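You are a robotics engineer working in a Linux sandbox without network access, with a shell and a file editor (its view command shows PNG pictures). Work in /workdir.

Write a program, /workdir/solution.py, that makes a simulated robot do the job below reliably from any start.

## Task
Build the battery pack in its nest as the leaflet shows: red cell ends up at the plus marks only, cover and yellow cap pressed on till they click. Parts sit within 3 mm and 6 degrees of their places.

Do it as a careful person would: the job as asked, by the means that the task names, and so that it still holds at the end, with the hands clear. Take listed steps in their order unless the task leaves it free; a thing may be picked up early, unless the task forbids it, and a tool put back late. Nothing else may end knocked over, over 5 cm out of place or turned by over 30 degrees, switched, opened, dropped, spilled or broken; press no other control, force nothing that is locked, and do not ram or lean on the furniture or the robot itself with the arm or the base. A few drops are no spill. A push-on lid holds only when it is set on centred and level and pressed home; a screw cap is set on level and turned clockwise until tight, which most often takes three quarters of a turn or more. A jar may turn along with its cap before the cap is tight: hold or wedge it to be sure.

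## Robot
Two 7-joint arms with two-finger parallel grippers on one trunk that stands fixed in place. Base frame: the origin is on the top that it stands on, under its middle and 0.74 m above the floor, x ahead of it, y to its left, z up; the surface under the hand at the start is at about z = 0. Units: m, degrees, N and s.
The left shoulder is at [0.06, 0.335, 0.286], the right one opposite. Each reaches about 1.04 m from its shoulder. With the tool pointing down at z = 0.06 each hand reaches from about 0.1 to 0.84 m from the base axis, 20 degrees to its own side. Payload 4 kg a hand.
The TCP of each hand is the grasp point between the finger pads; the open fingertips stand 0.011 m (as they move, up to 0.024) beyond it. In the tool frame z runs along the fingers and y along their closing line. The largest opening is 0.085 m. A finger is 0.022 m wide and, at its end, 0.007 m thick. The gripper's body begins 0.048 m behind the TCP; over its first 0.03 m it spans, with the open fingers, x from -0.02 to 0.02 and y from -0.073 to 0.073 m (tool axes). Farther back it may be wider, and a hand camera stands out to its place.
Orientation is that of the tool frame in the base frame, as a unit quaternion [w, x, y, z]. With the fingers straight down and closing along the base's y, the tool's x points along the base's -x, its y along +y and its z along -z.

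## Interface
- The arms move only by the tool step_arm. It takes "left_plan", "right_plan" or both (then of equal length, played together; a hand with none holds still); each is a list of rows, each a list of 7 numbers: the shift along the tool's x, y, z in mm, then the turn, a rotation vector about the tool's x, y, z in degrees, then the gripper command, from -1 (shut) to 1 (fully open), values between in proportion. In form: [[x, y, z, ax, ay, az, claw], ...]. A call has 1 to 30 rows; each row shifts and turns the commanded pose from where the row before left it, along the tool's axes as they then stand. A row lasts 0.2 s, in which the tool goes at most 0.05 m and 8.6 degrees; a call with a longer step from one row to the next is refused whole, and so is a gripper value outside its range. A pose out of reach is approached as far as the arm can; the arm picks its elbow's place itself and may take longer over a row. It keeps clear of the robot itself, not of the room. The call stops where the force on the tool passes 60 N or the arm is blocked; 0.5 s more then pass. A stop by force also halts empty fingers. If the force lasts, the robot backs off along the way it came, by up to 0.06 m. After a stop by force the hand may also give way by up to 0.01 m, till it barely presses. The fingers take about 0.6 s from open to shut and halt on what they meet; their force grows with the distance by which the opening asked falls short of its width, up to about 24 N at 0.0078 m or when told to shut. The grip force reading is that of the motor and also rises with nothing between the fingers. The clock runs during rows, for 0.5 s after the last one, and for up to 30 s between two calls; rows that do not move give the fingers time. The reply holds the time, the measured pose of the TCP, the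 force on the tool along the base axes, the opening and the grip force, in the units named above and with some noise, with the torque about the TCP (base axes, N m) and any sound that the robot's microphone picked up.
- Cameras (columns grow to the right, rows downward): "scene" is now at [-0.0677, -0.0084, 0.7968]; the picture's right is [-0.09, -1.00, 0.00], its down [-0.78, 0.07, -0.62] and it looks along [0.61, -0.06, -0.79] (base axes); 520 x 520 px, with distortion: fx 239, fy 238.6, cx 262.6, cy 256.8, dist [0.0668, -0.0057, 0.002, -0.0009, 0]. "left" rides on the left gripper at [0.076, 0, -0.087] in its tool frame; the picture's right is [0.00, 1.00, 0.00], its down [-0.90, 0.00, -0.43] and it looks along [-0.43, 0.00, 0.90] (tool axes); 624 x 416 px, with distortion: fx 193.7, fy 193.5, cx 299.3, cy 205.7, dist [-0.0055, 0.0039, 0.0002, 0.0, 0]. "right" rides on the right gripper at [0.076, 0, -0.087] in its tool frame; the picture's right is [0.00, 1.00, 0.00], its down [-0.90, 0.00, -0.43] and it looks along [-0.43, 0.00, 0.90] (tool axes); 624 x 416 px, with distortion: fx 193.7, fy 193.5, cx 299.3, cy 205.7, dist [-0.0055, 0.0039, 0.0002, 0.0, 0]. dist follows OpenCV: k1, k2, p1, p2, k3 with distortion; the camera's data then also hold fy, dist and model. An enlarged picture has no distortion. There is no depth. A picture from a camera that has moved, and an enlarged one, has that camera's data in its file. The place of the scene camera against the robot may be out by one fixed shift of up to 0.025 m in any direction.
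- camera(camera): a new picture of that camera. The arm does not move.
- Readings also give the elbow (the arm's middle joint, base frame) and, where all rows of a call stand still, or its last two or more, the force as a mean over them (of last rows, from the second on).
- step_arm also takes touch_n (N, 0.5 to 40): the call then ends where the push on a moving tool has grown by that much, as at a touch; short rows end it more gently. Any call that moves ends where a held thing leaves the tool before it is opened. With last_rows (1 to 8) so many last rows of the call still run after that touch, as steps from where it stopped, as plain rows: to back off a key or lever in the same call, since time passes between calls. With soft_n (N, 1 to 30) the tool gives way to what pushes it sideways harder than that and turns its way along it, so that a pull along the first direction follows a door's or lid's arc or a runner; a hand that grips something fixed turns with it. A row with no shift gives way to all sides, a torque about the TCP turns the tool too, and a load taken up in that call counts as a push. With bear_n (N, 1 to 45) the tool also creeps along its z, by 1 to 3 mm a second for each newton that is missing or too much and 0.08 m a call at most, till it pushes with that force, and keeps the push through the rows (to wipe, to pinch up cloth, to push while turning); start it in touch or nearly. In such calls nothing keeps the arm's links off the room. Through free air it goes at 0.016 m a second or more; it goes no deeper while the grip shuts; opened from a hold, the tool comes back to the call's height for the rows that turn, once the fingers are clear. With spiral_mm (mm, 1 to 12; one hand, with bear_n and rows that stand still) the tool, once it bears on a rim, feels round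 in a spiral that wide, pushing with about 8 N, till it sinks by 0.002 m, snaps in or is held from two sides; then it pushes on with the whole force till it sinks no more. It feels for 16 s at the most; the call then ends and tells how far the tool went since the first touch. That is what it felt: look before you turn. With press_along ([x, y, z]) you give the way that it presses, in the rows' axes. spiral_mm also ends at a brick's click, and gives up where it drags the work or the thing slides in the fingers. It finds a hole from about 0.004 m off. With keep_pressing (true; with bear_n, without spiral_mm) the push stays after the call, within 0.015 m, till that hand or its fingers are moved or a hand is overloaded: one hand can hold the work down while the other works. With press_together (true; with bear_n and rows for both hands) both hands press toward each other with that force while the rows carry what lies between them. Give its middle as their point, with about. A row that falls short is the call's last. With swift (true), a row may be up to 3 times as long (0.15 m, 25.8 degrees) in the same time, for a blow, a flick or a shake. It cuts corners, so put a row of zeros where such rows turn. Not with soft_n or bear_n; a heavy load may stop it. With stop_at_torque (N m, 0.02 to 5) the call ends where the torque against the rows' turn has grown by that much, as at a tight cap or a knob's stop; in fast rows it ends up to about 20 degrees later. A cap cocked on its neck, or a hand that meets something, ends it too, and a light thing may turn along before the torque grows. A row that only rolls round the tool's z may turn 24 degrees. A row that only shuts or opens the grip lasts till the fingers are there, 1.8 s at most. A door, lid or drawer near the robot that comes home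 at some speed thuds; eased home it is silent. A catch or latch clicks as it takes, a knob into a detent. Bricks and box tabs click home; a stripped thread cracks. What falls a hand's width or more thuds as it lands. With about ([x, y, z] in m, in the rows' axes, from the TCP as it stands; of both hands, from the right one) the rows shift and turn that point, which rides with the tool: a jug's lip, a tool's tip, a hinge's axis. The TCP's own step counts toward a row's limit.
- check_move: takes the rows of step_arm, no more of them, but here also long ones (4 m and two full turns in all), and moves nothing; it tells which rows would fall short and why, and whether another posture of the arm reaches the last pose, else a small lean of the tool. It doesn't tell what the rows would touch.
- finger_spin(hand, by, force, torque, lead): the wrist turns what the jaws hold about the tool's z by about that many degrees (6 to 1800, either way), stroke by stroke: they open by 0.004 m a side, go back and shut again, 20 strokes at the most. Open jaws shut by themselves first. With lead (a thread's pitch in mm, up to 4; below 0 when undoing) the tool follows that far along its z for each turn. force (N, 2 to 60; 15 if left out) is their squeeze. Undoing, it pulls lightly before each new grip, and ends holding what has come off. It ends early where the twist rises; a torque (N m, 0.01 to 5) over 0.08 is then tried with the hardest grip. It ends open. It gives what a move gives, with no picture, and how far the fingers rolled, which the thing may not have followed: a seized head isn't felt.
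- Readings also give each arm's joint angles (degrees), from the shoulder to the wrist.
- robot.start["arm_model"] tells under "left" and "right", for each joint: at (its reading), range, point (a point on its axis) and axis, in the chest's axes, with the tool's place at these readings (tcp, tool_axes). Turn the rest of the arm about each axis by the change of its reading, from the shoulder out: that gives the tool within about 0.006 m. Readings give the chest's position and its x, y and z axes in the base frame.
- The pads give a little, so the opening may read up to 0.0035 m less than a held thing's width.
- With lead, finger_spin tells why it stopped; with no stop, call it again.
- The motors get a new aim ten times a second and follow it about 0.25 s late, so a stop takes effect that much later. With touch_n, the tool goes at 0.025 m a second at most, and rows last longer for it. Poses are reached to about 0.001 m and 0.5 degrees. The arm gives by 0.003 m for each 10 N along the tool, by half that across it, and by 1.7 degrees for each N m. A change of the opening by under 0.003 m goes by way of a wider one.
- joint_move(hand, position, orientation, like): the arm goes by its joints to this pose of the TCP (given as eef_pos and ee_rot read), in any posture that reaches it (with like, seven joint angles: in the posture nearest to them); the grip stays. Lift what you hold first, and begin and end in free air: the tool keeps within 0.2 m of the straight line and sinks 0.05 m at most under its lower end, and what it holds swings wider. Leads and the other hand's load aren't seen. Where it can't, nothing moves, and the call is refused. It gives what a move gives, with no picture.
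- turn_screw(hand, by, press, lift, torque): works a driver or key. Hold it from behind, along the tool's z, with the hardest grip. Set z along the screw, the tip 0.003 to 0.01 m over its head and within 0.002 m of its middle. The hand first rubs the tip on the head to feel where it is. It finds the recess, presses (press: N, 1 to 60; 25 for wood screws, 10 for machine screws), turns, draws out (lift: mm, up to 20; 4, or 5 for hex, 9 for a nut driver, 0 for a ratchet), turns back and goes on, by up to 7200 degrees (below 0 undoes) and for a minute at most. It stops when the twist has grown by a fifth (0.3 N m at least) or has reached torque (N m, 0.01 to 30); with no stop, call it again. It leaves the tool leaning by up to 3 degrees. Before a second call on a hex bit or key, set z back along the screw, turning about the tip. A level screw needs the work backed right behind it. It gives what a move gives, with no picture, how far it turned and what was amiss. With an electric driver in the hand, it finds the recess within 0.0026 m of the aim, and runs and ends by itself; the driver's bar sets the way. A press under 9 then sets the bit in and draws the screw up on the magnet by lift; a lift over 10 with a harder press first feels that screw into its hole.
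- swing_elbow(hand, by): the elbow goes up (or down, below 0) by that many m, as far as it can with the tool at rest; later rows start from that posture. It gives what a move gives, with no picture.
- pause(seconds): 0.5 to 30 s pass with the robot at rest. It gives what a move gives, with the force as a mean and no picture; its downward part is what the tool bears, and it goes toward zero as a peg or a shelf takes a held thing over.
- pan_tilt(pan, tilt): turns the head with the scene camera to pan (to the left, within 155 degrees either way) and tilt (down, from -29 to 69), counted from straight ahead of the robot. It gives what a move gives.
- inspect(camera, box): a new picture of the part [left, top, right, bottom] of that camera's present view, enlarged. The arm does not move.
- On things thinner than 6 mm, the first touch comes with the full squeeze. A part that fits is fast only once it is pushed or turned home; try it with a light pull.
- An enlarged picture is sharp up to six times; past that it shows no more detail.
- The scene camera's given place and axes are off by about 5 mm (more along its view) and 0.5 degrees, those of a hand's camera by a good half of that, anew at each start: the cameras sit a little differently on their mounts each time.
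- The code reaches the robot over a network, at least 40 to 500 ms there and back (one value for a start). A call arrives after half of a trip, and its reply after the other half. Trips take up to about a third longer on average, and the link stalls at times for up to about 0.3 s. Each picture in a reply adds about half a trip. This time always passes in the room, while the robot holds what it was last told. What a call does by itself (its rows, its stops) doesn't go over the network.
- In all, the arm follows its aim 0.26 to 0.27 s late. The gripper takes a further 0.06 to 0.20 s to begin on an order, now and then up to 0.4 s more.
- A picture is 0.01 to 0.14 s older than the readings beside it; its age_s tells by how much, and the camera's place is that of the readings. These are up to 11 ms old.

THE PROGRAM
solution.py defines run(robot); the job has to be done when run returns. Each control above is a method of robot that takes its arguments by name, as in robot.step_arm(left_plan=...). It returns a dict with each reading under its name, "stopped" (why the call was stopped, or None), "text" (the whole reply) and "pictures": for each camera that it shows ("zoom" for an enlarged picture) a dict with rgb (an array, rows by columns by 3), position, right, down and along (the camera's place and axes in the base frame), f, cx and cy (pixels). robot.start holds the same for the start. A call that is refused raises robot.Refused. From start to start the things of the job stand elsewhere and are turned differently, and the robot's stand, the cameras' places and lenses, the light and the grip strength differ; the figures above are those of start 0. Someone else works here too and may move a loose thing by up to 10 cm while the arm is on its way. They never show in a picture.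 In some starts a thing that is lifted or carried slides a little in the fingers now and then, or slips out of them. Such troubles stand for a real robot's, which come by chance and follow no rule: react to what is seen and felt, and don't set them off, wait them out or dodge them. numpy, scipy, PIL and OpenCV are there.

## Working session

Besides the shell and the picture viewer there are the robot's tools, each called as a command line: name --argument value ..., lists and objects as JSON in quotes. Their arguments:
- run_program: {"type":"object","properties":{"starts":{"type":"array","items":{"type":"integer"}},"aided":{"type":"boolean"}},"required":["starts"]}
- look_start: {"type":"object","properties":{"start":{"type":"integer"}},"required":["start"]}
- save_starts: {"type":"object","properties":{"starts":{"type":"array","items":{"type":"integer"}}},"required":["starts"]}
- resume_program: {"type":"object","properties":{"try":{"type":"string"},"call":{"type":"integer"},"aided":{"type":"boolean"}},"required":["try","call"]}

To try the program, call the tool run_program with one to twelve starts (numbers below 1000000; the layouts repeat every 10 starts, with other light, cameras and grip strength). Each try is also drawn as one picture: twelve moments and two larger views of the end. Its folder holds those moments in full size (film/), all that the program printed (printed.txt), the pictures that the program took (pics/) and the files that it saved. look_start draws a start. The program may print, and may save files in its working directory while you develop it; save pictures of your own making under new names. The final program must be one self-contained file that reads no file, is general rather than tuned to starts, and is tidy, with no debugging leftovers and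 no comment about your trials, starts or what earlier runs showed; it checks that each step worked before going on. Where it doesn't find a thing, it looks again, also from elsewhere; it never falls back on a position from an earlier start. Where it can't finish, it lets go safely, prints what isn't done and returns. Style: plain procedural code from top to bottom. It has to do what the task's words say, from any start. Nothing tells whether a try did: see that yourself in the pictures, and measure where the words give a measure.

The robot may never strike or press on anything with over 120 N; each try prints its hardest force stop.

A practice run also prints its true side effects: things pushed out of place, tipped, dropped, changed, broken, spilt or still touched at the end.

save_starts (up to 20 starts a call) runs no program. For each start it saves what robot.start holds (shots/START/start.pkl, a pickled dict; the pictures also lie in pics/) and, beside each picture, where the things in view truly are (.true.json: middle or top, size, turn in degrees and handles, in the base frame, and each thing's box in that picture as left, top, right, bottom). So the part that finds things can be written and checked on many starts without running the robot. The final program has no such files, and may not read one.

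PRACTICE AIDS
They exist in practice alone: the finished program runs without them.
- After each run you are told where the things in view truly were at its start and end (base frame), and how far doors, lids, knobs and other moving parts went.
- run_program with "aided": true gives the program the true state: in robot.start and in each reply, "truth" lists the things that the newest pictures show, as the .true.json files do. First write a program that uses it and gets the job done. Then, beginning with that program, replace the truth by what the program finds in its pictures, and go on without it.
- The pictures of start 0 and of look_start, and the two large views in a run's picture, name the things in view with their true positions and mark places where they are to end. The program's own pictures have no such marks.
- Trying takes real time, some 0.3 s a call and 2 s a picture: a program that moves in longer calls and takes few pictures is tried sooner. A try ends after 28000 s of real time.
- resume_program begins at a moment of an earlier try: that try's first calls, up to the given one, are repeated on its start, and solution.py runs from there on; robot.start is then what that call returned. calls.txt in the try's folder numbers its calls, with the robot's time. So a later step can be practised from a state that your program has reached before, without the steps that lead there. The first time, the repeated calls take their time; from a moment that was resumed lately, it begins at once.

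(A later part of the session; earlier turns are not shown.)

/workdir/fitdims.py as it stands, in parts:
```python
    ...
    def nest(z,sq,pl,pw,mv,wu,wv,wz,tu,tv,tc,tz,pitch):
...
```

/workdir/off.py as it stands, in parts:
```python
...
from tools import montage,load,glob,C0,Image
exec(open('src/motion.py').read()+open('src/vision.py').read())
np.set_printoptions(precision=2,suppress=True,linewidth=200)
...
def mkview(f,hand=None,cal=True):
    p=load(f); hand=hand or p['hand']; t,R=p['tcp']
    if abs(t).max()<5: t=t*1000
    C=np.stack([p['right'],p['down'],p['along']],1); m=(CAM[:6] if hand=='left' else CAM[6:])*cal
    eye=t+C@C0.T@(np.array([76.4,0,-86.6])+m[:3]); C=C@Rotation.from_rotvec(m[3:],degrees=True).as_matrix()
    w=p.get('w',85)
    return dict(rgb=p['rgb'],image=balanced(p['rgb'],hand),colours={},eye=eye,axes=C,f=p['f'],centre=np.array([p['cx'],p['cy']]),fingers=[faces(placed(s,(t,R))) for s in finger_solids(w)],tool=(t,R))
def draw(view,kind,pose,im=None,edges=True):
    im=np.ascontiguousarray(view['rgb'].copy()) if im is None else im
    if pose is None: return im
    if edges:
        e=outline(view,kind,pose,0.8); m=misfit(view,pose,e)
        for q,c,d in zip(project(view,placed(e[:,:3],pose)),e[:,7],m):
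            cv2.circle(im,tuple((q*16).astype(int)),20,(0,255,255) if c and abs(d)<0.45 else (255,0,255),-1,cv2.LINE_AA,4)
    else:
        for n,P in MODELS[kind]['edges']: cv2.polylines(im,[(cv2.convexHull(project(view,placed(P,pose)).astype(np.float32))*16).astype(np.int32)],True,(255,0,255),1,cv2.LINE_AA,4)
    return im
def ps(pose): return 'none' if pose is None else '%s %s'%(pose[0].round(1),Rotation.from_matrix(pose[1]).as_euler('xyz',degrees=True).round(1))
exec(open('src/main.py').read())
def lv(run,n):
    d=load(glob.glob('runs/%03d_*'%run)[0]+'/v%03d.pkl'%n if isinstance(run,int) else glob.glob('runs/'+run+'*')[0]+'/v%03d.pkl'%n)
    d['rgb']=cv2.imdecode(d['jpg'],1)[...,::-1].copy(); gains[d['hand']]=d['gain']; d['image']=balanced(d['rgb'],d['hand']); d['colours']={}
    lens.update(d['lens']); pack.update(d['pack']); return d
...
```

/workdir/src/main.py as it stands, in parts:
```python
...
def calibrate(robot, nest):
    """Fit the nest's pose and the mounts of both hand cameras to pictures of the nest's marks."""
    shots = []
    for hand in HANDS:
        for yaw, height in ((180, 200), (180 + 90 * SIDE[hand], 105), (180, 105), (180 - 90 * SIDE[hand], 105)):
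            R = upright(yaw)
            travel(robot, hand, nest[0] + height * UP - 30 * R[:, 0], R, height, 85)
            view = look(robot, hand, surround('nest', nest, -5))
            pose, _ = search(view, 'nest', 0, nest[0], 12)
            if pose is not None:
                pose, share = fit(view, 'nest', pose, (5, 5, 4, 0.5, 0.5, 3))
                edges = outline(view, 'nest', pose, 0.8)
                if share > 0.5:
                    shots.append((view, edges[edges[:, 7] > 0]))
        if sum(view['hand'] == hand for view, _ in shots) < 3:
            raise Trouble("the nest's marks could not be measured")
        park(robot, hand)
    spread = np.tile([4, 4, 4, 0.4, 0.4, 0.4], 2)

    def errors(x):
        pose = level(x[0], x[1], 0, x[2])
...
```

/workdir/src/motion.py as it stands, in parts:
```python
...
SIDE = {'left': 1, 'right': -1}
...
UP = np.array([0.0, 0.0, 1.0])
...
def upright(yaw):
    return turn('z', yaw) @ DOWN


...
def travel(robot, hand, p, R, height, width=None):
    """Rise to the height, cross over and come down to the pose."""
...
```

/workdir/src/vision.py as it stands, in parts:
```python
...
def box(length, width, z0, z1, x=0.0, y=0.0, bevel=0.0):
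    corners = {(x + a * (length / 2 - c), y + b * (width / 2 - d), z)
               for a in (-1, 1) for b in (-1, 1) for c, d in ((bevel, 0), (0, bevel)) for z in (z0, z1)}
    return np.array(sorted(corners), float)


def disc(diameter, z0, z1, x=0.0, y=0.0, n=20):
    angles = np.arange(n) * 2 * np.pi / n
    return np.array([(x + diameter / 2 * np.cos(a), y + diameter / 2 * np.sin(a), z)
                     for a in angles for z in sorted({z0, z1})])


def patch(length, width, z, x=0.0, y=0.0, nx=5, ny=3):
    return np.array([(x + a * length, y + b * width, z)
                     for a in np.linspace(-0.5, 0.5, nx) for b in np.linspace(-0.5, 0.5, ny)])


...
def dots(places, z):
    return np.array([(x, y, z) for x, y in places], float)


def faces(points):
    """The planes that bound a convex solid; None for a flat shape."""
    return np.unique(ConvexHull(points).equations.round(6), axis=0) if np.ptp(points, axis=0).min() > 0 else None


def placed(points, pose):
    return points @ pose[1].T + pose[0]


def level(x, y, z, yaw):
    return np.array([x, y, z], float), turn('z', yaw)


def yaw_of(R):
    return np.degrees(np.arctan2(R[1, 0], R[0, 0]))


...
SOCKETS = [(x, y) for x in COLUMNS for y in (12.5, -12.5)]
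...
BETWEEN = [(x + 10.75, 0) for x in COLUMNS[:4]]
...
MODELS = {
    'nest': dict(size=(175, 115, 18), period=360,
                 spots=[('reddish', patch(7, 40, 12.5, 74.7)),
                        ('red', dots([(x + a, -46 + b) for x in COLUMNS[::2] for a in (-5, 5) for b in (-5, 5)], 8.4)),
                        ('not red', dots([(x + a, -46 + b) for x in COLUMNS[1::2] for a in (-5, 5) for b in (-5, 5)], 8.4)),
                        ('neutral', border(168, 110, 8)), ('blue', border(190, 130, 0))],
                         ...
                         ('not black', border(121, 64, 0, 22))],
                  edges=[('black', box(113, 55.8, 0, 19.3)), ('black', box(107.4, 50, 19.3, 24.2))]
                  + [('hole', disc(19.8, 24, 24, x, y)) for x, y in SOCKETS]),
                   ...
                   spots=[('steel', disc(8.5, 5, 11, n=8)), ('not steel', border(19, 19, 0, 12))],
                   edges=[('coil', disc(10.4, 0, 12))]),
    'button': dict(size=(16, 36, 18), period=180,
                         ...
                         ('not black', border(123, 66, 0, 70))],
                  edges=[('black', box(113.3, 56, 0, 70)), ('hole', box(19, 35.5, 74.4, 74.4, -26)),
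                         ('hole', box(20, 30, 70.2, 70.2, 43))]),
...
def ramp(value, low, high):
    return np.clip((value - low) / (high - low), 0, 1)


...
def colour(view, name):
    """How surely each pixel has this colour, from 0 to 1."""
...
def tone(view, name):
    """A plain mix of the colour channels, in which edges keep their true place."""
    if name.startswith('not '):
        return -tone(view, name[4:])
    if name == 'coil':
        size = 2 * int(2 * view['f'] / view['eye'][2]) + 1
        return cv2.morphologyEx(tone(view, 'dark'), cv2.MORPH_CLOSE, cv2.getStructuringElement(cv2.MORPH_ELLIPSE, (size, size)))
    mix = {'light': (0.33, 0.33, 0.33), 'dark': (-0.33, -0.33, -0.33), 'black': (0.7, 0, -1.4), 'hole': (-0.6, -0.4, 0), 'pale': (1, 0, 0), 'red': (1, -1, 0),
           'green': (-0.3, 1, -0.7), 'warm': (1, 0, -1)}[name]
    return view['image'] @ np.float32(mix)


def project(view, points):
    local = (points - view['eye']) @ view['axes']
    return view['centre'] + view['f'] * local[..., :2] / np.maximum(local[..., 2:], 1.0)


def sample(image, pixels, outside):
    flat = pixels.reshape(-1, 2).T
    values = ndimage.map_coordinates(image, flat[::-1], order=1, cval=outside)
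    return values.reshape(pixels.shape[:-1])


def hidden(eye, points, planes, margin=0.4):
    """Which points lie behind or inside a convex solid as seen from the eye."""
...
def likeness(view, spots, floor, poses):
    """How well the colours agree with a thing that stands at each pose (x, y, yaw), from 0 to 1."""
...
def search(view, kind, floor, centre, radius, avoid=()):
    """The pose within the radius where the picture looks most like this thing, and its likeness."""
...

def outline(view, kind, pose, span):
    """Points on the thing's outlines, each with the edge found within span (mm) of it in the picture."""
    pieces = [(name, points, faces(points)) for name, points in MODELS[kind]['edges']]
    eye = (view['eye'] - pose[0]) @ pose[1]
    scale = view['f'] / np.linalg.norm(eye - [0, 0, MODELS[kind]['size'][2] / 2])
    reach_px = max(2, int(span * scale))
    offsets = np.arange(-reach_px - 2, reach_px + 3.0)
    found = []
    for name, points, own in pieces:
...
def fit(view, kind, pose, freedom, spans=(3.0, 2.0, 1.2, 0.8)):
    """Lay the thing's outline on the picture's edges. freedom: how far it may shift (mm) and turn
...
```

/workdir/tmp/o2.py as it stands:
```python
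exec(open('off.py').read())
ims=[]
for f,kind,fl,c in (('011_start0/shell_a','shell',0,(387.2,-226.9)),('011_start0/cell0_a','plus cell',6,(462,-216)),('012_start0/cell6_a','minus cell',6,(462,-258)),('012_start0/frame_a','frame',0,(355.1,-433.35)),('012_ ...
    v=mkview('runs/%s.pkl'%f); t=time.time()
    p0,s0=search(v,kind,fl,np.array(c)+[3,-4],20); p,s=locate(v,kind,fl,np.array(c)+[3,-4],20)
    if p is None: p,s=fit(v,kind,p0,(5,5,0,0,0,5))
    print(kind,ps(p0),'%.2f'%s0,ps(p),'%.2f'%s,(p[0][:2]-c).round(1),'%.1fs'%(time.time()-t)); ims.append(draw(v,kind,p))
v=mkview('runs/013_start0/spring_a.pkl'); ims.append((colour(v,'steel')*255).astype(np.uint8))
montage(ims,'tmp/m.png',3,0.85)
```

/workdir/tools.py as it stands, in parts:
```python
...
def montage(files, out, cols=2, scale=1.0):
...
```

View /workdir/tmp/m.png

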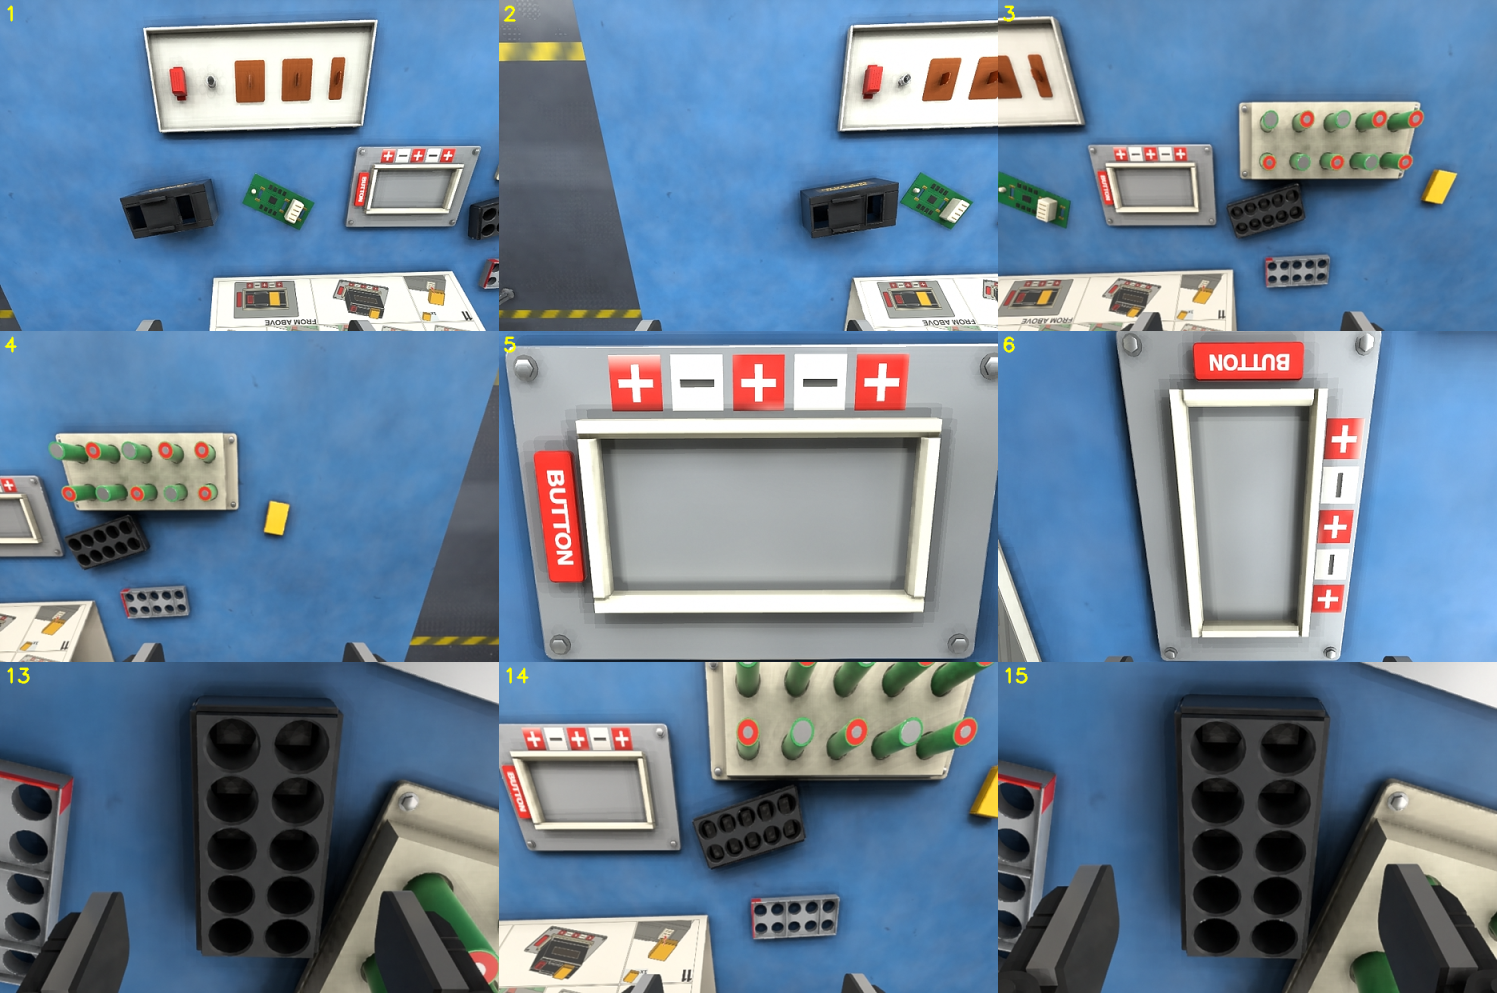

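```bash
cd /workdir; cat > tmp/o4.py <<'EOF'
exec(open('off.py').read())
v=lv(16,13); p,s=search(v,'shell',0,np.array([389,-217]),12); print(ps(p),s)
T=level(389.5,-216.8,0,108)
q,sh=fit(v,'shell',T,(5,5,0,0,0,5)); print(ps(q),sh)
g=lambda a,lo,hi:(ramp(a,lo,hi)*255).astype(np.uint8)
r,gg,b=cv2.split(v['image'])
w=mkview('runs/013_start0/spring_a.pkl')
montage([draw(v,'shell',q),g(colour(v,'black'),0,1),g(tone(v,'black'),-.5,0),(ramp(v['image'],0,.5)**.7*255).astype(np.uint8),g(colour(w,'steel'),0,1),g(tone(w,'coil'),-1,0)],'tmp/m.png',3,1)
EOF
python tmp/o4.py
```

```text
[ 392.  -213.3    0. ] [  0.    0.  107.1] 0.9226499646530772
[ 390.6 -216.7    0. ] [  0.    0.  107.5] 0.7280163599182005
```

View /workdir/tmp/m.png

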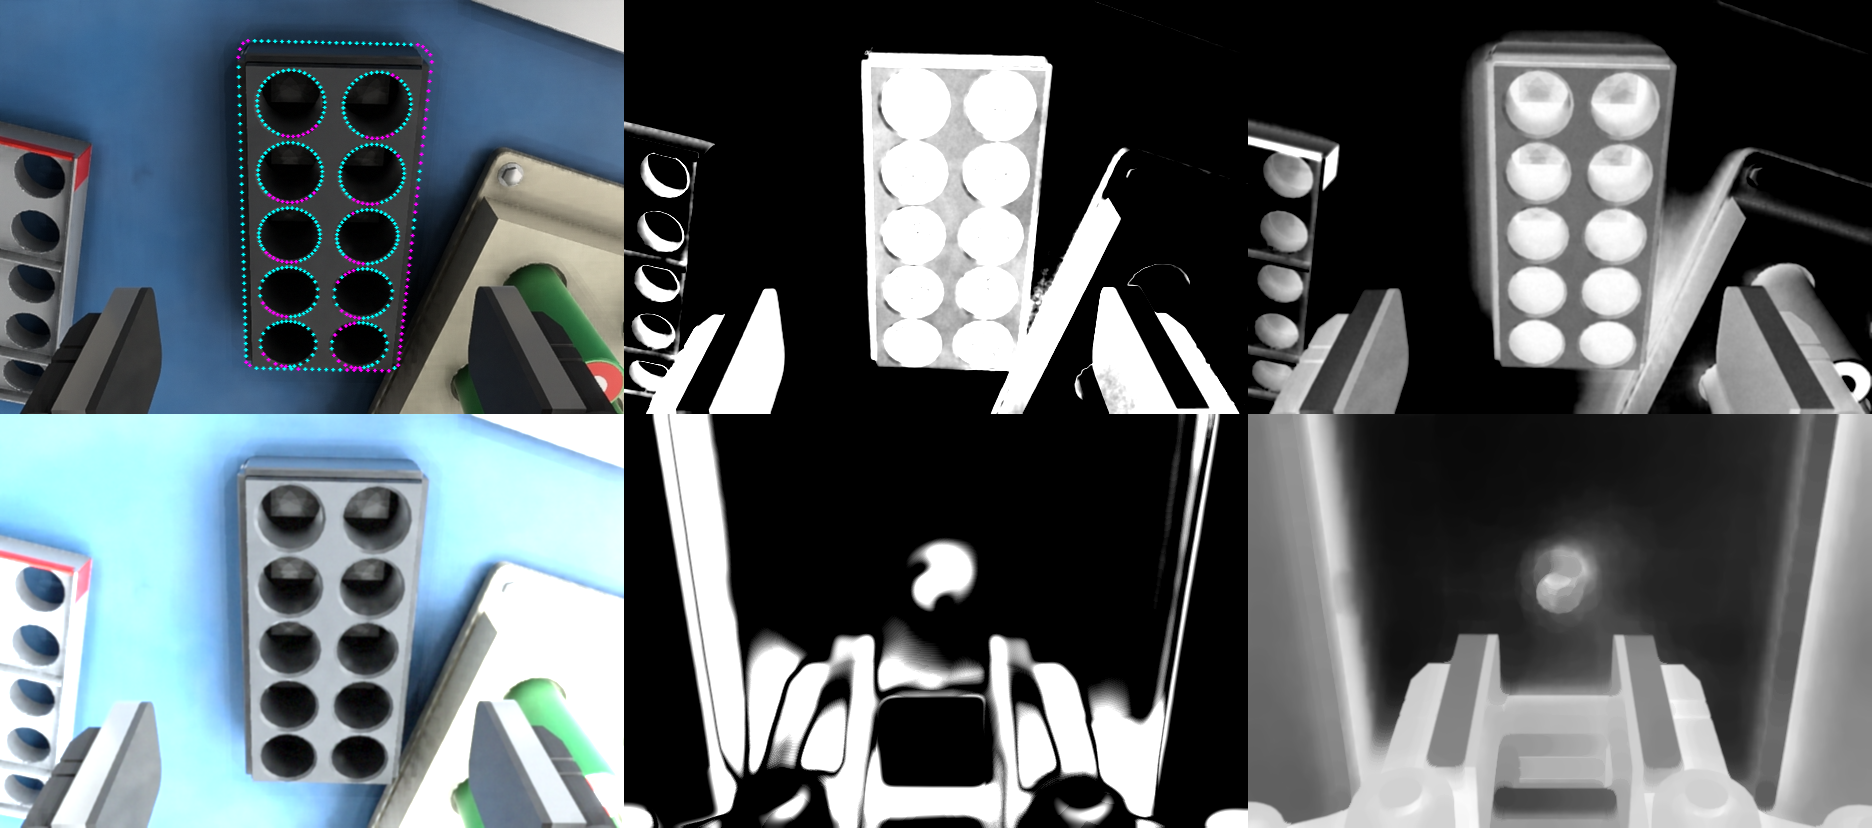

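```bash
cd /workdir; cat > tmp/o4.py <<'EOF'
exec(open('off.py').read())
ims=[];i2=[]
for f,P,h in (('013_start0/spring_a',(535.85,248.8,10),None),('006_start0/spring_0_0',(535.85,248.8,10),'left'),('006_start0/spring_90_1',(535.85,248.8,10),'left'),('009_start0/spring_0',(535.85,248.8,10),'left'),('013_start0/spring_b',(425,-6.2,105),None),('013_start0/spring_c',(425,-7,89),None)):
    v=mkview('runs/%s.pkl'%f,h); P=np.array(P); c=project(v,P); s=v['f']/np.linalg.norm(v['eye']-P)
    im=np.ascontiguousarray(v['rgb'].copy()); k=300/(30*s); M=np.float32([[k,0,150-k*c[0]],[0,k,150-k*c[1]]])
    a=cv2.warpAffine(im,M,(300,300),flags=cv2.INTER_CUBIC)
    g=v['image'].mean(2); e=np.hypot(cv2.Sobel(g,5,1,0),cv2.Sobel(g,5,0,1))/8*s/(cv2.GaussianBlur(g,(0,0),3*s)+.05)
    for z in (-6,6):
        q=project(v,disc(10.4,z,z,n=40)+P)@M[:,:2].T+M[:,2]
        for t in q[::2]: cv2.circle(a,tuple(t.astype(int)),1,(255,0,255),-1)
    ims.append(a); i2.append((np.clip(cv2.warpAffine(cv2.GaussianBlur(e,(0,0),.5*s),M,(300,300))*1.5,0,1)*255).astype(np.uint8)); print(s)
montage(ims+i2,'tmp/m.png',6,1)
EOF
python tmp/o4.py
```

```text
4.573191916695038
5.3247556559549105
5.608280908822714
5.208028990225965
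5.111293483206871
3.567756204180784
```

View /workdir/tmp/m.png

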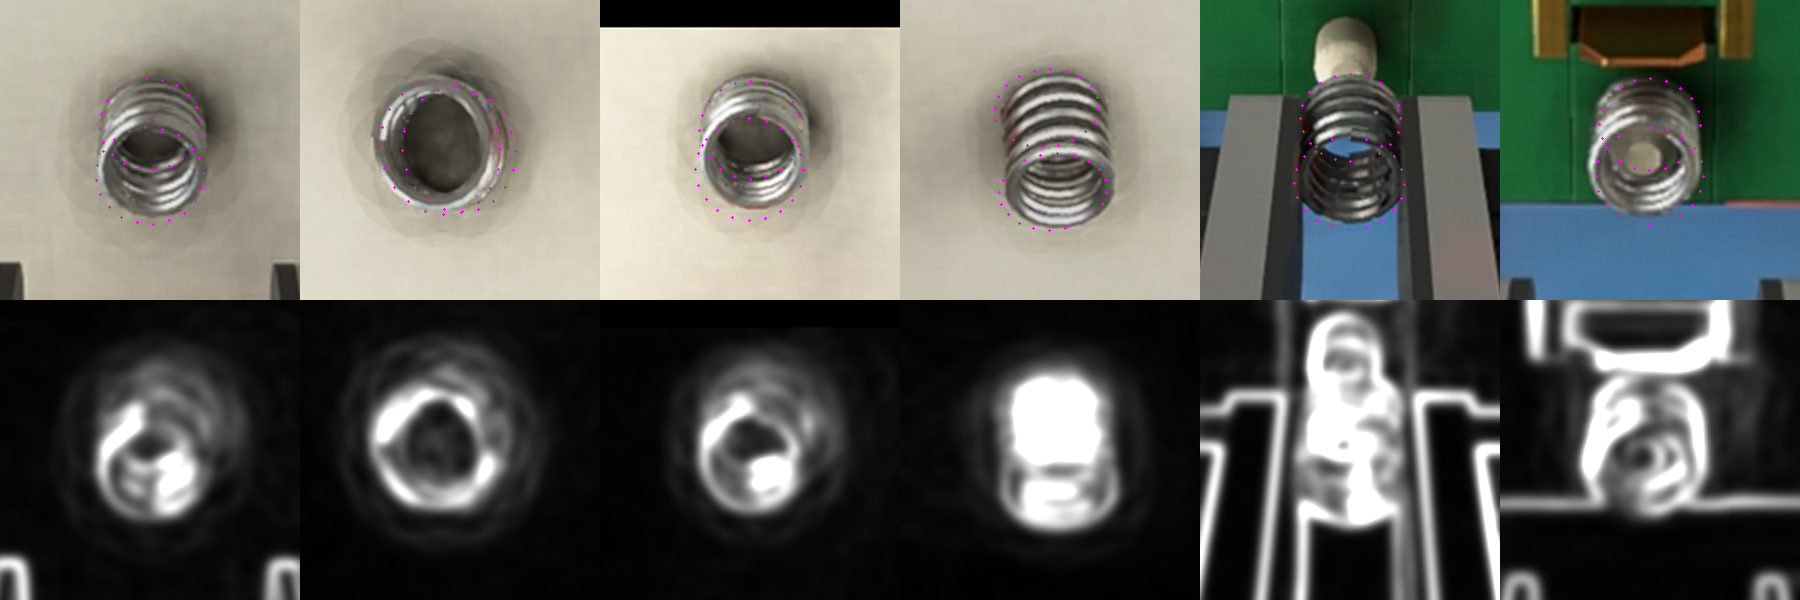

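```bash
cd /workdir; python - <<'EOF'
s=open('src/vision.py').read()
a=s.index('def outline')
s=s[:a]+'''def scale_at(view, kind, pose):
    """Pixels to the mm at the thing."""
    return view['f'] / np.linalg.norm(view['eye'] - pose[0] - pose[1] @ UP * MODELS[kind]['size'][2] / 2)


def outline(view, kind, pose):
    """The visible outlines of the thing's pieces: for each its tone, points in the thing's axes and
    their outward directions in the picture."""
    pieces = [(name, points, faces(points)) for name, points in MODELS[kind]['edges']]
    eye = (view['eye'] - pose[0]) @ pose[1]
    lines = []
    for name, points, own in pieces:
        pixels = project(view, placed(points, pose))
        hull = cv2.convexHull(pixels.astype(np.float32), returnPoints=False)[:, 0]
        marks, normals, run = [], [], 3.0
        for a, b in zip(hull, np.roll(hull, -1)):
            dx, dy = pixels[b] - pixels[a]
            length = min(np.hypot(dx, dy), 2000)
            for t in np.arange(run, length, 6) / length:
                marks.append(points[a] + t * (points[b] - points[a]))
                normals.append(np.array([dy, -dx]) / np.hypot(dx, dy))
            run = (run - length) % 6
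        if name is None or not marks:
            continue
        marks, normals = np.array(marks), np.array(normals)
        at = project(view, placed(marks, pose))
        normals *= np.sign(((at - pixels.mean(axis=0)) * normals).sum(axis=1))[:, None]
        seen = ((at > 4) & (at < np.array(view['image'].shape[1::-1]) - 5)).all(axis=1)
        for other_name, other, planes in pieces:
            if planes is not None and planes is not own:
                seen &= ~hidden(eye, marks, planes)
                if other_name == name and own is not None:
                    ring = cv2.convexHull(project(view, placed(other, pose)).astype(np.float32))
                    seen &= [cv2.pointPolygonTest(ring, tuple(map(float, p)), False) < 0 for p in at + 1.5 * normals]
        for planes in view['fingers']:
            seen &= ~hidden(view['eye'], placed(marks, pose), planes, 0)
        if seen.any():
            lines.append((name, marks[seen], normals[seen]))
    return lines


def weight(name):
    return 0.3 if name == 'hole' else 1.0


def shifted(pose, change):
    return pose[0] + pose[1] @ change[:3], pose[1] @ Rotation.from_rotvec(change[3:], degrees=True).as_matrix()


def sweep(view, kind, pose, limits):
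    """Try all shifts (mm) and turns (degrees) within the limits along the thing's own axes.
    Returns the pose whose outline meets the most edges."""
    scale = scale_at(view, kind, pose)
    step = max(0.7, 1.2 / scale, max(limits[:3]) / 10)
    steps = [step] * 3 + [np.degrees(2 * step / max(MODELS[kind]['size']))] * 3
    ticks = [np.arange(-int(limit / s), int(limit / s) + 1) * s for limit, s in zip(limits, steps)]
    changes = np.stack(np.meshgrid(*ticks, indexing='ij'), -1).reshape(-1, 6)
    turns = Rotation.from_rotvec(changes[:, 3:], degrees=True).as_matrix()
    total, slopes = np.zeros(len(changes)), {}
    for name, marks, normals in outline(view, kind, pose):
        if name not in slopes:
            slopes[name] = np.gradient(cv2.GaussianBlur(tone(view, name), (0, 0), 0.5 * step * scale))
        marks, normals = marks[::2], normals[::2]
        pixels = project(view, placed(marks @ turns.transpose(0, 2, 1) + changes[:, None, :3], pose))
        u, v = np.moveaxis(np.clip(pixels + 0.5, 0, np.array(view['image'].shape[1::-1]) - 1).astype(int), -1, 0)
        drop = -(slopes[name][1][v, u] * normals[:, 0] + slopes[name][0][v, u] * normals[:, 1]) * step * scale
        total += weight(name) * np.tanh(np.maximum(drop, 0) / 0.12).sum(axis=1)
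    return shifted(pose, changes[np.argmax(total)])


def edges_near(view, kind, pose, span):
    """For each point of the outline the edge within span (mm) of it. A row holds the point, the edge's
    pixel, its outward direction in mm to the pixel, and a weight that is zero where no edge shows."""
    scale = scale_at(view, kind, pose)
    reach = max(2, int(span * scale))
    offsets = np.arange(-reach - 2, reach + 3.0)
    rows = [np.zeros((0, 8))]
    for name, marks, normals in outline(view, kind, pose):
        at = project(view, placed(marks, pose))
        profile = sample(tone(view, name), at[:, None] + normals[:, None] * offsets[:, None], np.nan)
        drop = np.nan_to_num(profile[:, :-2] - profile[:, 2:]) / 2
        peak = drop[:, 1:-1].argmax(axis=1) + 1
        left, mid, right = (drop[np.arange(len(peak)), peak + k] for k in (-1, 0, 1))
        shift = offsets[peak + 1] + 0.5 * np.clip((left - right) / np.minimum(left - 2 * mid + right, -1e-6), -1, 1)
        clear = (mid >= left) & (mid >= right) & (mid > 0.008)
        rows.append(np.c_[marks, at + normals * shift[:, None], normals / scale, clear * weight(name)])
    return np.vstack(rows)


def misfit(view, pose, edges):
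    """How far (mm) the edges lie from the outline at this pose."""
    return ((project(view, placed(edges[:, :3], pose)) - edges[:, 3:5]) * edges[:, 5:7]).sum(axis=1)


def fit(view, kind, pose, freedom, spans=(1.8, 1.3, 1.0)):
    """Lay the thing's outline on the picture's edges. freedom: how far it is likely to shift (mm) and
    turn (degrees) along its own axes. Returns the pose and the share of the outline that has an edge."""
    freedom, x = np.array(freedom, float), np.zeros(6)
    for span in spans:
        edges = edges_near(view, kind, shifted(pose, x * freedom), span)
        good = edges[edges[:, 7] > 0]
        if len(good) < 6:
            return pose, 0.0
        for _ in range(4):
            errors = misfit(view, shifted(pose, x * freedom), good)
            slopes = np.array([misfit(view, shifted(pose, (x + d) * freedom), good) - errors for d in np.eye(6) * 1e-3]) * 1e3
            weighted = slopes * good[:, 7] / (1 + (errors * 4 / span) ** 2)
            x -= np.linalg.solve(weighted @ slopes.T + 0.1 * np.eye(6), weighted @ errors + 0.1 * x)
    pose = shifted(pose, x * freedom)
    tolerance = max(0.5, 1.2 / scale_at(view, kind, pose))
    return pose, (abs(misfit(view, pose, good)) < tolerance).sum() / len(edges)


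def locate(view, kind, floor, centre, radius, avoid=()):
    """Find a thing that stands on a level floor. Returns its pose and how sure that is, from 0 to 1."""
    pose, score = search(view, kind, floor, centre, radius, avoid)
    if score < 0.2:
        return None, 0.0
    limits = np.array([6, 6, 0, 0, 0, 6 if MODELS[kind]['period'] else 0])
    starts = [pose, shifted(pose, np.array([0, 0, 0, 0, 0, 180]))] if kind == 'cover' else [pose]
    pose, share = max((fit(view, kind, sweep(view, kind, start, limits), limits) for start in starts), key=lambda f: f[1])
    return pose, score * share
'''
s=s.replace('''    if name == 'coil':
        size = 2 * int(2 * view['f'] / view['eye'][2]) + 1
        return cv2.morphologyEx(tone(view, 'dark'), cv2.MORPH_CLOSE, cv2.getStructuringElement(cv2.MORPH_ELLIPSE, (size, size)))
''','')
s=s.replace("'warm': (1, 0, -1)}","'warm': (1, 0, -1), 'cool': (-3, 0, 3.2)}")
s=s.replace("edges=[('coil', disc(10.4, 0, 12))]","edges=[('dark', disc(10.3, 0, 11)), ('cool', disc(10.3, 0, 11)), ('hole', disc(7.4, 10.5, 10.5))]")
s=s.replace("('black', box(107.4, 50, 19.3, 24.2))]","('black', box(107.4, 50, 19.3, 24)), ('warm', box(107.4, 50, 24, 24))]")
s=s.replace("('black', box(113.3, 56, 0, 70)),","('black', box(113.3, 56, 0, 70)), ('warm', box(113, 55.8, 70, 70)),")
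open('src/vision.py','w').write(s)
s=open('off.py').read()
s=s.replace("e=outline(view,kind,pose,0.8)","e=edges_near(view,kind,pose,1.0)").replace("abs(d)<0.45","abs(d)<0.5")
open('off.py','w').write(s)
s=open('src/main.py').read()
s=s.replace('''        for yaw, height in ((180, 200), (180 + 90 * SIDE[hand], 105), (180, 105), (180 - 90 * SIDE[hand], 105)):
            R = upright(yaw)
            travel(robot, hand, nest[0] + height * UP - 30 * R[:, 0], R, height, 85)
''','''        for swing, back, aside, height in ((0, 60, 90, 190), (90, 10, 0, 105), (0, 20, -70, 105), (-90, 40, 0, 105)):
            R = upright(180 + swing * SIDE[hand])
            travel(robot, hand, nest[0] + [0, aside * SIDE[hand], height] - back * R[:, 0], R, height, 85)
''').replace('''                pose, share = fit(view, 'nest', pose, (5, 5, 4, 0.5, 0.5, 3))
                edges = outline(view, 'nest', pose, 0.8)
''','''                pose, share = fit(view, 'nest', sweep(view, 'nest', pose, (4, 4, 4, 0, 0, 2)), (5, 5, 4, 0.5, 0.5, 3))
                edges = edges_near(view, 'nest', pose, 0.8)
''')
open('src/main.py','w').write(s)
EOF
cat > tmp/o4.py <<'EOF'
exec(open('off.py').read())
ims=[]
for f,h in (('013_start0/spring_a',None),('006_start0/spring_0_0','left'),('006_start0/spring_90_1','left'),('009_start0/spring_0','left')):
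    v=mkview('runs/%s.pkl'%f,h); p,s=locate(v,'spring',4,np.array([533,246]),12); print(ps(p),'%.2f'%s); ims.append(draw(v,'spring',p))
for n in (13,15,17,19,14,16):
    v=lv(16,n); t=time.time(); p,s=locate(v,'shell',0,np.array([389,-217]),12); print(ps(p),'%.2f %.2fs'%(s,time.time()-t))
ims.append(draw(v,'shell',p))
for f,h in [('013_start0/cover_a',None)]+[('006_start0/cover_%d_%d'%(a,b),'left') for a in (0,90) for b in (0,1)]+[('009_start0/cover_%d'%a,'left') for a in range(3)]:
    v=mkview('runs/%s.pkl'%f,h); p,s=locate(v,'cover',0,np.array([392,316]),80); print(f,ps(p),'%.2f'%s, p is not None and '%.2f %.2f'%(fit(v,'cover',p,(1,1,0,0,0,1))[1],fit(v,'cover',shifted(p,np.array([0,0,0,0,0,180])),(1,1,0,0,0,1))[1])); ims.append(draw(v,'cover',p))
montage([ims[k] for k in (0,4,6,7,8,9)],'tmp/m.png',3,.9)
EOF
python tmp/o4.py; python tmp/o2.py | cut -c1-150
```

```text
[535.5 248.6   4. ] [0. 0. 0.] 0.60
[535.5 248.3   4. ] [0. 0. 0.] 0.56
[535.5 247.6   4. ] [0. 0. 0.] 0.76
[535.1 248.1   4. ] [0. 0. 0.] 0.57
[ 390.6 -216.6    0. ] [  0.    0.  107.6] 0.55 0.18s
[ 390.5 -216.4    0. ] [  0.    0.  107.6] 0.51 0.16s
[ 390.8 -216.4    0. ] [  0.    0.  107.5] 0.53 0.17s
[ 390.9 -216.5    0. ] [  0.    0.  107.6] 0.52 0.17s
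[ 389.  -216.5    0. ] [  0.    0.  107.8] 0.52 0.06s
[ 389.  -216.4    0. ] [  0.    0.  107.8] 0.52 0.06s
013_start0/cover_a [395.3 348.3   0. ] [ 0.   0.  85.1] 0.24 0.50 0.46
006_start0/cover_0_0 [392.8 316.6   0. ] [ 0.  0. 85.] 0.77 0.84 0.72
006_start0/cover_0_1 [393.7 334.8   0. ] [ 0.   0.  85.2] 0.15 0.52 0.51
006_start0/cover_90_0 [393.8 333.5   0. ] [  0.    0.  -94.9] 0.27 0.59 0.56
006_start0/cover_90_1 [394.  338.2   0. ] [ 0.   0.  85.2] 0.31 0.59 0.53
009_start0/cover_0 [342.  355.9   0. ] [ 0.   0.  93.3] 0.54 0.74 0.62
009_start0/cover_1 [342.  355.6   0. ] [ 0.   0.  93.4] 0.50 0.78 0.57
009_start0/cover_2 [342.5 356.1   0. ] [ 0.   0.  93.2] 0.23 0.84 0.78
shell [ 385.2 -225.8    0. ] [ 0.   0.  83.7] 0.62 [ 388.1 -226.5    0. ] [ 0.   0.  83.6] 0.39 [0.9 0.4] 0.2s
plus cell [ 462.3 -215.8    6. ] [0. 0. 0.] 1.00 [ 462.4 -216.     6. ] [0. 0. 0.] 0.80 [ 0.4 -0. ] 0.0s
minus cell [ 461.7 -258.     6. ] [0. 0. 0.] 1.00 [ 462.3 -258.1    6. ] [0. 0. 0.] 0.81 [ 0.3 -0.1] 0.0s
frame [ 354.6 -435.4    0. ] [ 0.   0.  56.3] 0.21 [ 355.5 -432.4    0. ] [ 0.   0.  55.5] 0.21 [0.4 0.9] 0.1s
narrow plate [522.6  85.4   4. ] [ 0.   0.  86.4] 1.00 [523.8  85.8   4. ] [ 0.   0.  85.6] 1.00 [0.1 0.3] 0.0s
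wide plate [528.6 137.8   4. ] [ 0.   0.  86.4] 0.82 [527.7 137.3   4. ] [ 0.   0.  85.9] 0.82 [ 0.1 -0.1] 0.0s
board [400.6 162.    0. ] [ 0.   0.  76.1] 1.00 [399.8 162.8   0. ] [ 0.   0.  76.3] 0.98 [0.  0.4] 0.1s
spring [532.1 244.5   4. ] [0. 0. 0.] 0.94 [535.5 248.5   4. ] [0. 0. 0.] 0.58 [-0.3 -0.3] 0.1s
button [539.4 288.8   4. ] [ 0.   0.  84.9] 1.00 [539.  290.1   4. ] [ 0.   0.  85.8] 0.96 [0.2 0.1] 0.0s
cover [391.4 315.7   0. ] [ 0.   0.  85.1] 0.41 [392.6 316.5   0. ] [ 0.   0.  85.2] 0.33 [0.2 0.3] 0.2s
cap [ 561.9 -455.1    0. ] [ 0.   0.  72.5] 1.00 [ 561.  -455.9    0. ] [ 0.   0.  71.5] 1.00 [0.2 0.2] 0.0s
```

```bash
cd /workdir; cat > tmp/o4.py <<'EOF'
exec(open('off.py').read())
ims=[]
for f,h in [('006_start0/cover_%d_%d'%(a,b),'left') for a in (0,90) for b in (0,1)]+[('009_start0/cover_2','left')]:
    v=mkview('runs/%s.pkl'%f,h); P=level(392.6,316.4,0,85.1) if '006' in f else level(342.2,355.9,0,93.3)
    print([ (n,float(likeness(v,[(n,p)],0,np.array([[*P[0][:2],yaw_of(P[1])]]))[0].round(2))) for n,p in MODELS['cover']['spots']])
    v['rgb']=(ramp(v['image'],0,.7)**.7*255).astype(np.uint8); ims.append(draw(v,'cover',P))
v=lv(16,2); P=level(403,303,0,99.3); print([ (n,float(likeness(v,[(n,p)],0,np.array([[*P[0][:2],yaw_of(P[1])]]))[0].round(2))) for n,p in MODELS['cover']['spots']],locate(v,'cover',0,P[0],20)[1])
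ims.append(cv2.resize((ramp(v['image'],0,.7)**.7*255).astype(np.uint8)[190:328,340:548],None,fx=3,fy=3,interpolation=cv2.INTER_CUBIC))
montage(ims,'tmp/m.png',3,.9)
EOF
python tmp/o4.py
```

```text
[('black', 1.0), ('black', 1.0), ('black', 0.81), ('not black', 1.0)]
[('black', 0.49), ('black', 0.72), ('black', 0.4), ('not black', 0.95)]
[('black', 0.7), ('black', 1.0), ('black', 0.76), ('not black', 0.66)]
[('black', 0.79), ('black', 1.0), ('black', 0.51), ('not black', 0.75)]
[('black', 0.75), ('black', 0.73), ('black', 0.49), ('not black', 0.75)]
[('black', 0.76), ('black', 1.0), ('black', 0.46), ('not black', 1.0)] 0.5167778680721918
```

View /workdir/tmp/m.png

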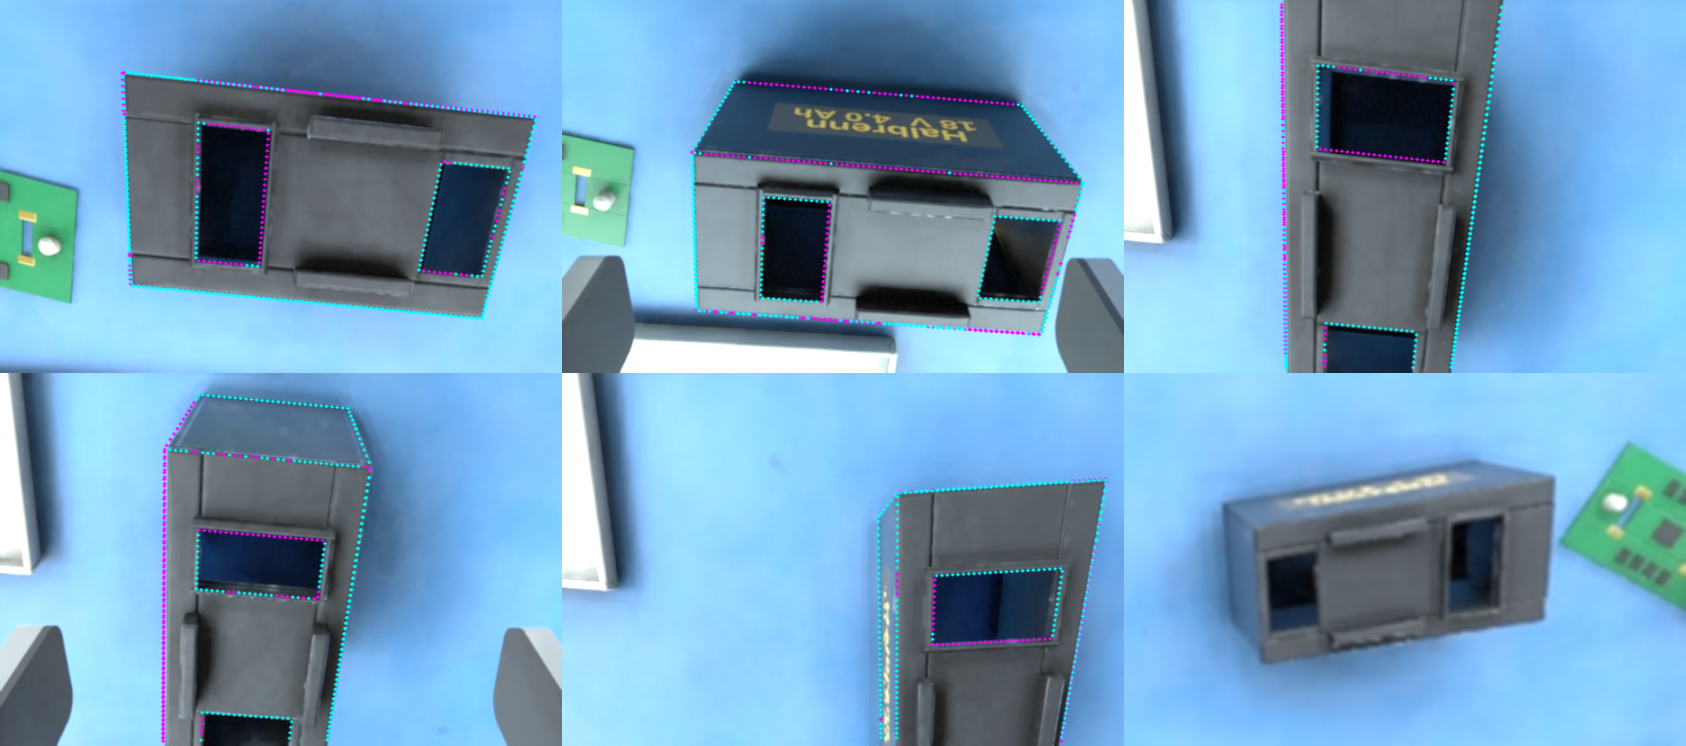

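```bash
cd /workdir; cat > tmp/o4.py <<'EOF'
exec(open('off.py').read())
def st(v,P,pts):
    q=project(v,placed(pts.reshape(-1,3),P)); c=np.array([sample(v['image'][...,k],q,np.nan) for k in range(3)]); return '%s'%(np.nanmedian(c,1)*100).round().astype(int)+'(%d-%d)'%(np.nanmin(c[0])*100,np.nanmax(c[0])*100)
def sh(v,P): return 'shell top '+st(v,P,dots(BETWEEN,24))+' hole '+st(v,P,dots(SOCKETS,24))
def cv(v,P): return 'cover top '+st(v,P,np.r_[patch(30,24,70,12),patch(8,30,70,-46)])+' win '+st(v,P,np.r_[patch(10,24,73,-26),patch(10,20,70,43)])
for k in range(10):
    v=mkview('runs/010_start%d/right.pkl'%k,'right',False); w=mkview('runs/010_start%d/left.pkl'%k,'left',False)
    print(k,sh(v,locate(v,'shell',0,np.array([420,-240]),300)[0]),cv(w,locate(w,'cover',0,np.array([420,240]),300)[0]))
print(sh(lv(16,13),level(390.6,-216.6,0,107.6)),sh(mkview('runs/011_start0/shell_a.pkl'),level(387.5,-226.6,0,83.8)))
for f in ['006_start0/cover_%d_%d'%(a,b) for a in (0,90) for b in (0,1)]+['013_start0/cover_a']: print(cv(mkview('runs/%s.pkl'%f,'left'),level(392.6,316.4,0,85.1)))
EOF
python tmp/o4.py
```

```text
0 shell top [23 24 26](22-22) hole [7 8 8](2-10) cover top [15 16 18](7-17) win [1 3 6](0-2)
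1 shell top [23 24 26](20-25) hole [4 5 5](3-8) cover top [15 15 16](3-18) win [1 3 6](0-2)
2 shell top [24 24 27](21-24) hole [8 8 9](4-9) cover top [16 17 18](9-20) win [2 3 4](0-5)
3 shell top [26 26 28](25-27) hole [6 6 6](4-9) cover top [17 17 18](4-18) win [1 3 4](0-3)
4 shell top [23 25 28](23-23) hole [7 7 8](3-10) cover top [17 18 19](8-18) win [1 3 7](0-3)
5 shell top [26 27 29](24-25) hole [7 7 7](5-7) cover top [17 17 18](8-18) win [1 2 3](0-5)
6 shell top [23 25 28](22-22) hole [3 4 5](2-5) cover top [14 15 17](10-16) win [1 2 4](0-3)
7 shell top [23 25 27](23-23) hole [6 6 7](5-6) cover top [16 17 18](12-72) win [2 3 4](0-5)
8 shell top [22 24 26](21-22) hole [6 7 7](3-9) cover top [16 17 19](12-17) win [2 4 5](0-5)
9 shell top [25 26 28](23-25) hole [8 8 9](6-10) cover top [18 18 20](6-21) win [1 2 4](0-5)
shell top [32 34 36](31-33) hole [1 1 1](0-0) shell top [27 29 32](26-28) hole [3 3 3](0-9)
cover top [18 19 21](9-21) win [1 3 7](0-2)
cover top [31 37 40](16-34) win [1 1 3](0-7)
cover top [19 21 23](8-22) win [1 2 4](0-3)
cover top [18 20 22](7-22) win [1 2 6](0-4)
cover top [17 19 21](8-18) win [1 2 4](0-4)
```

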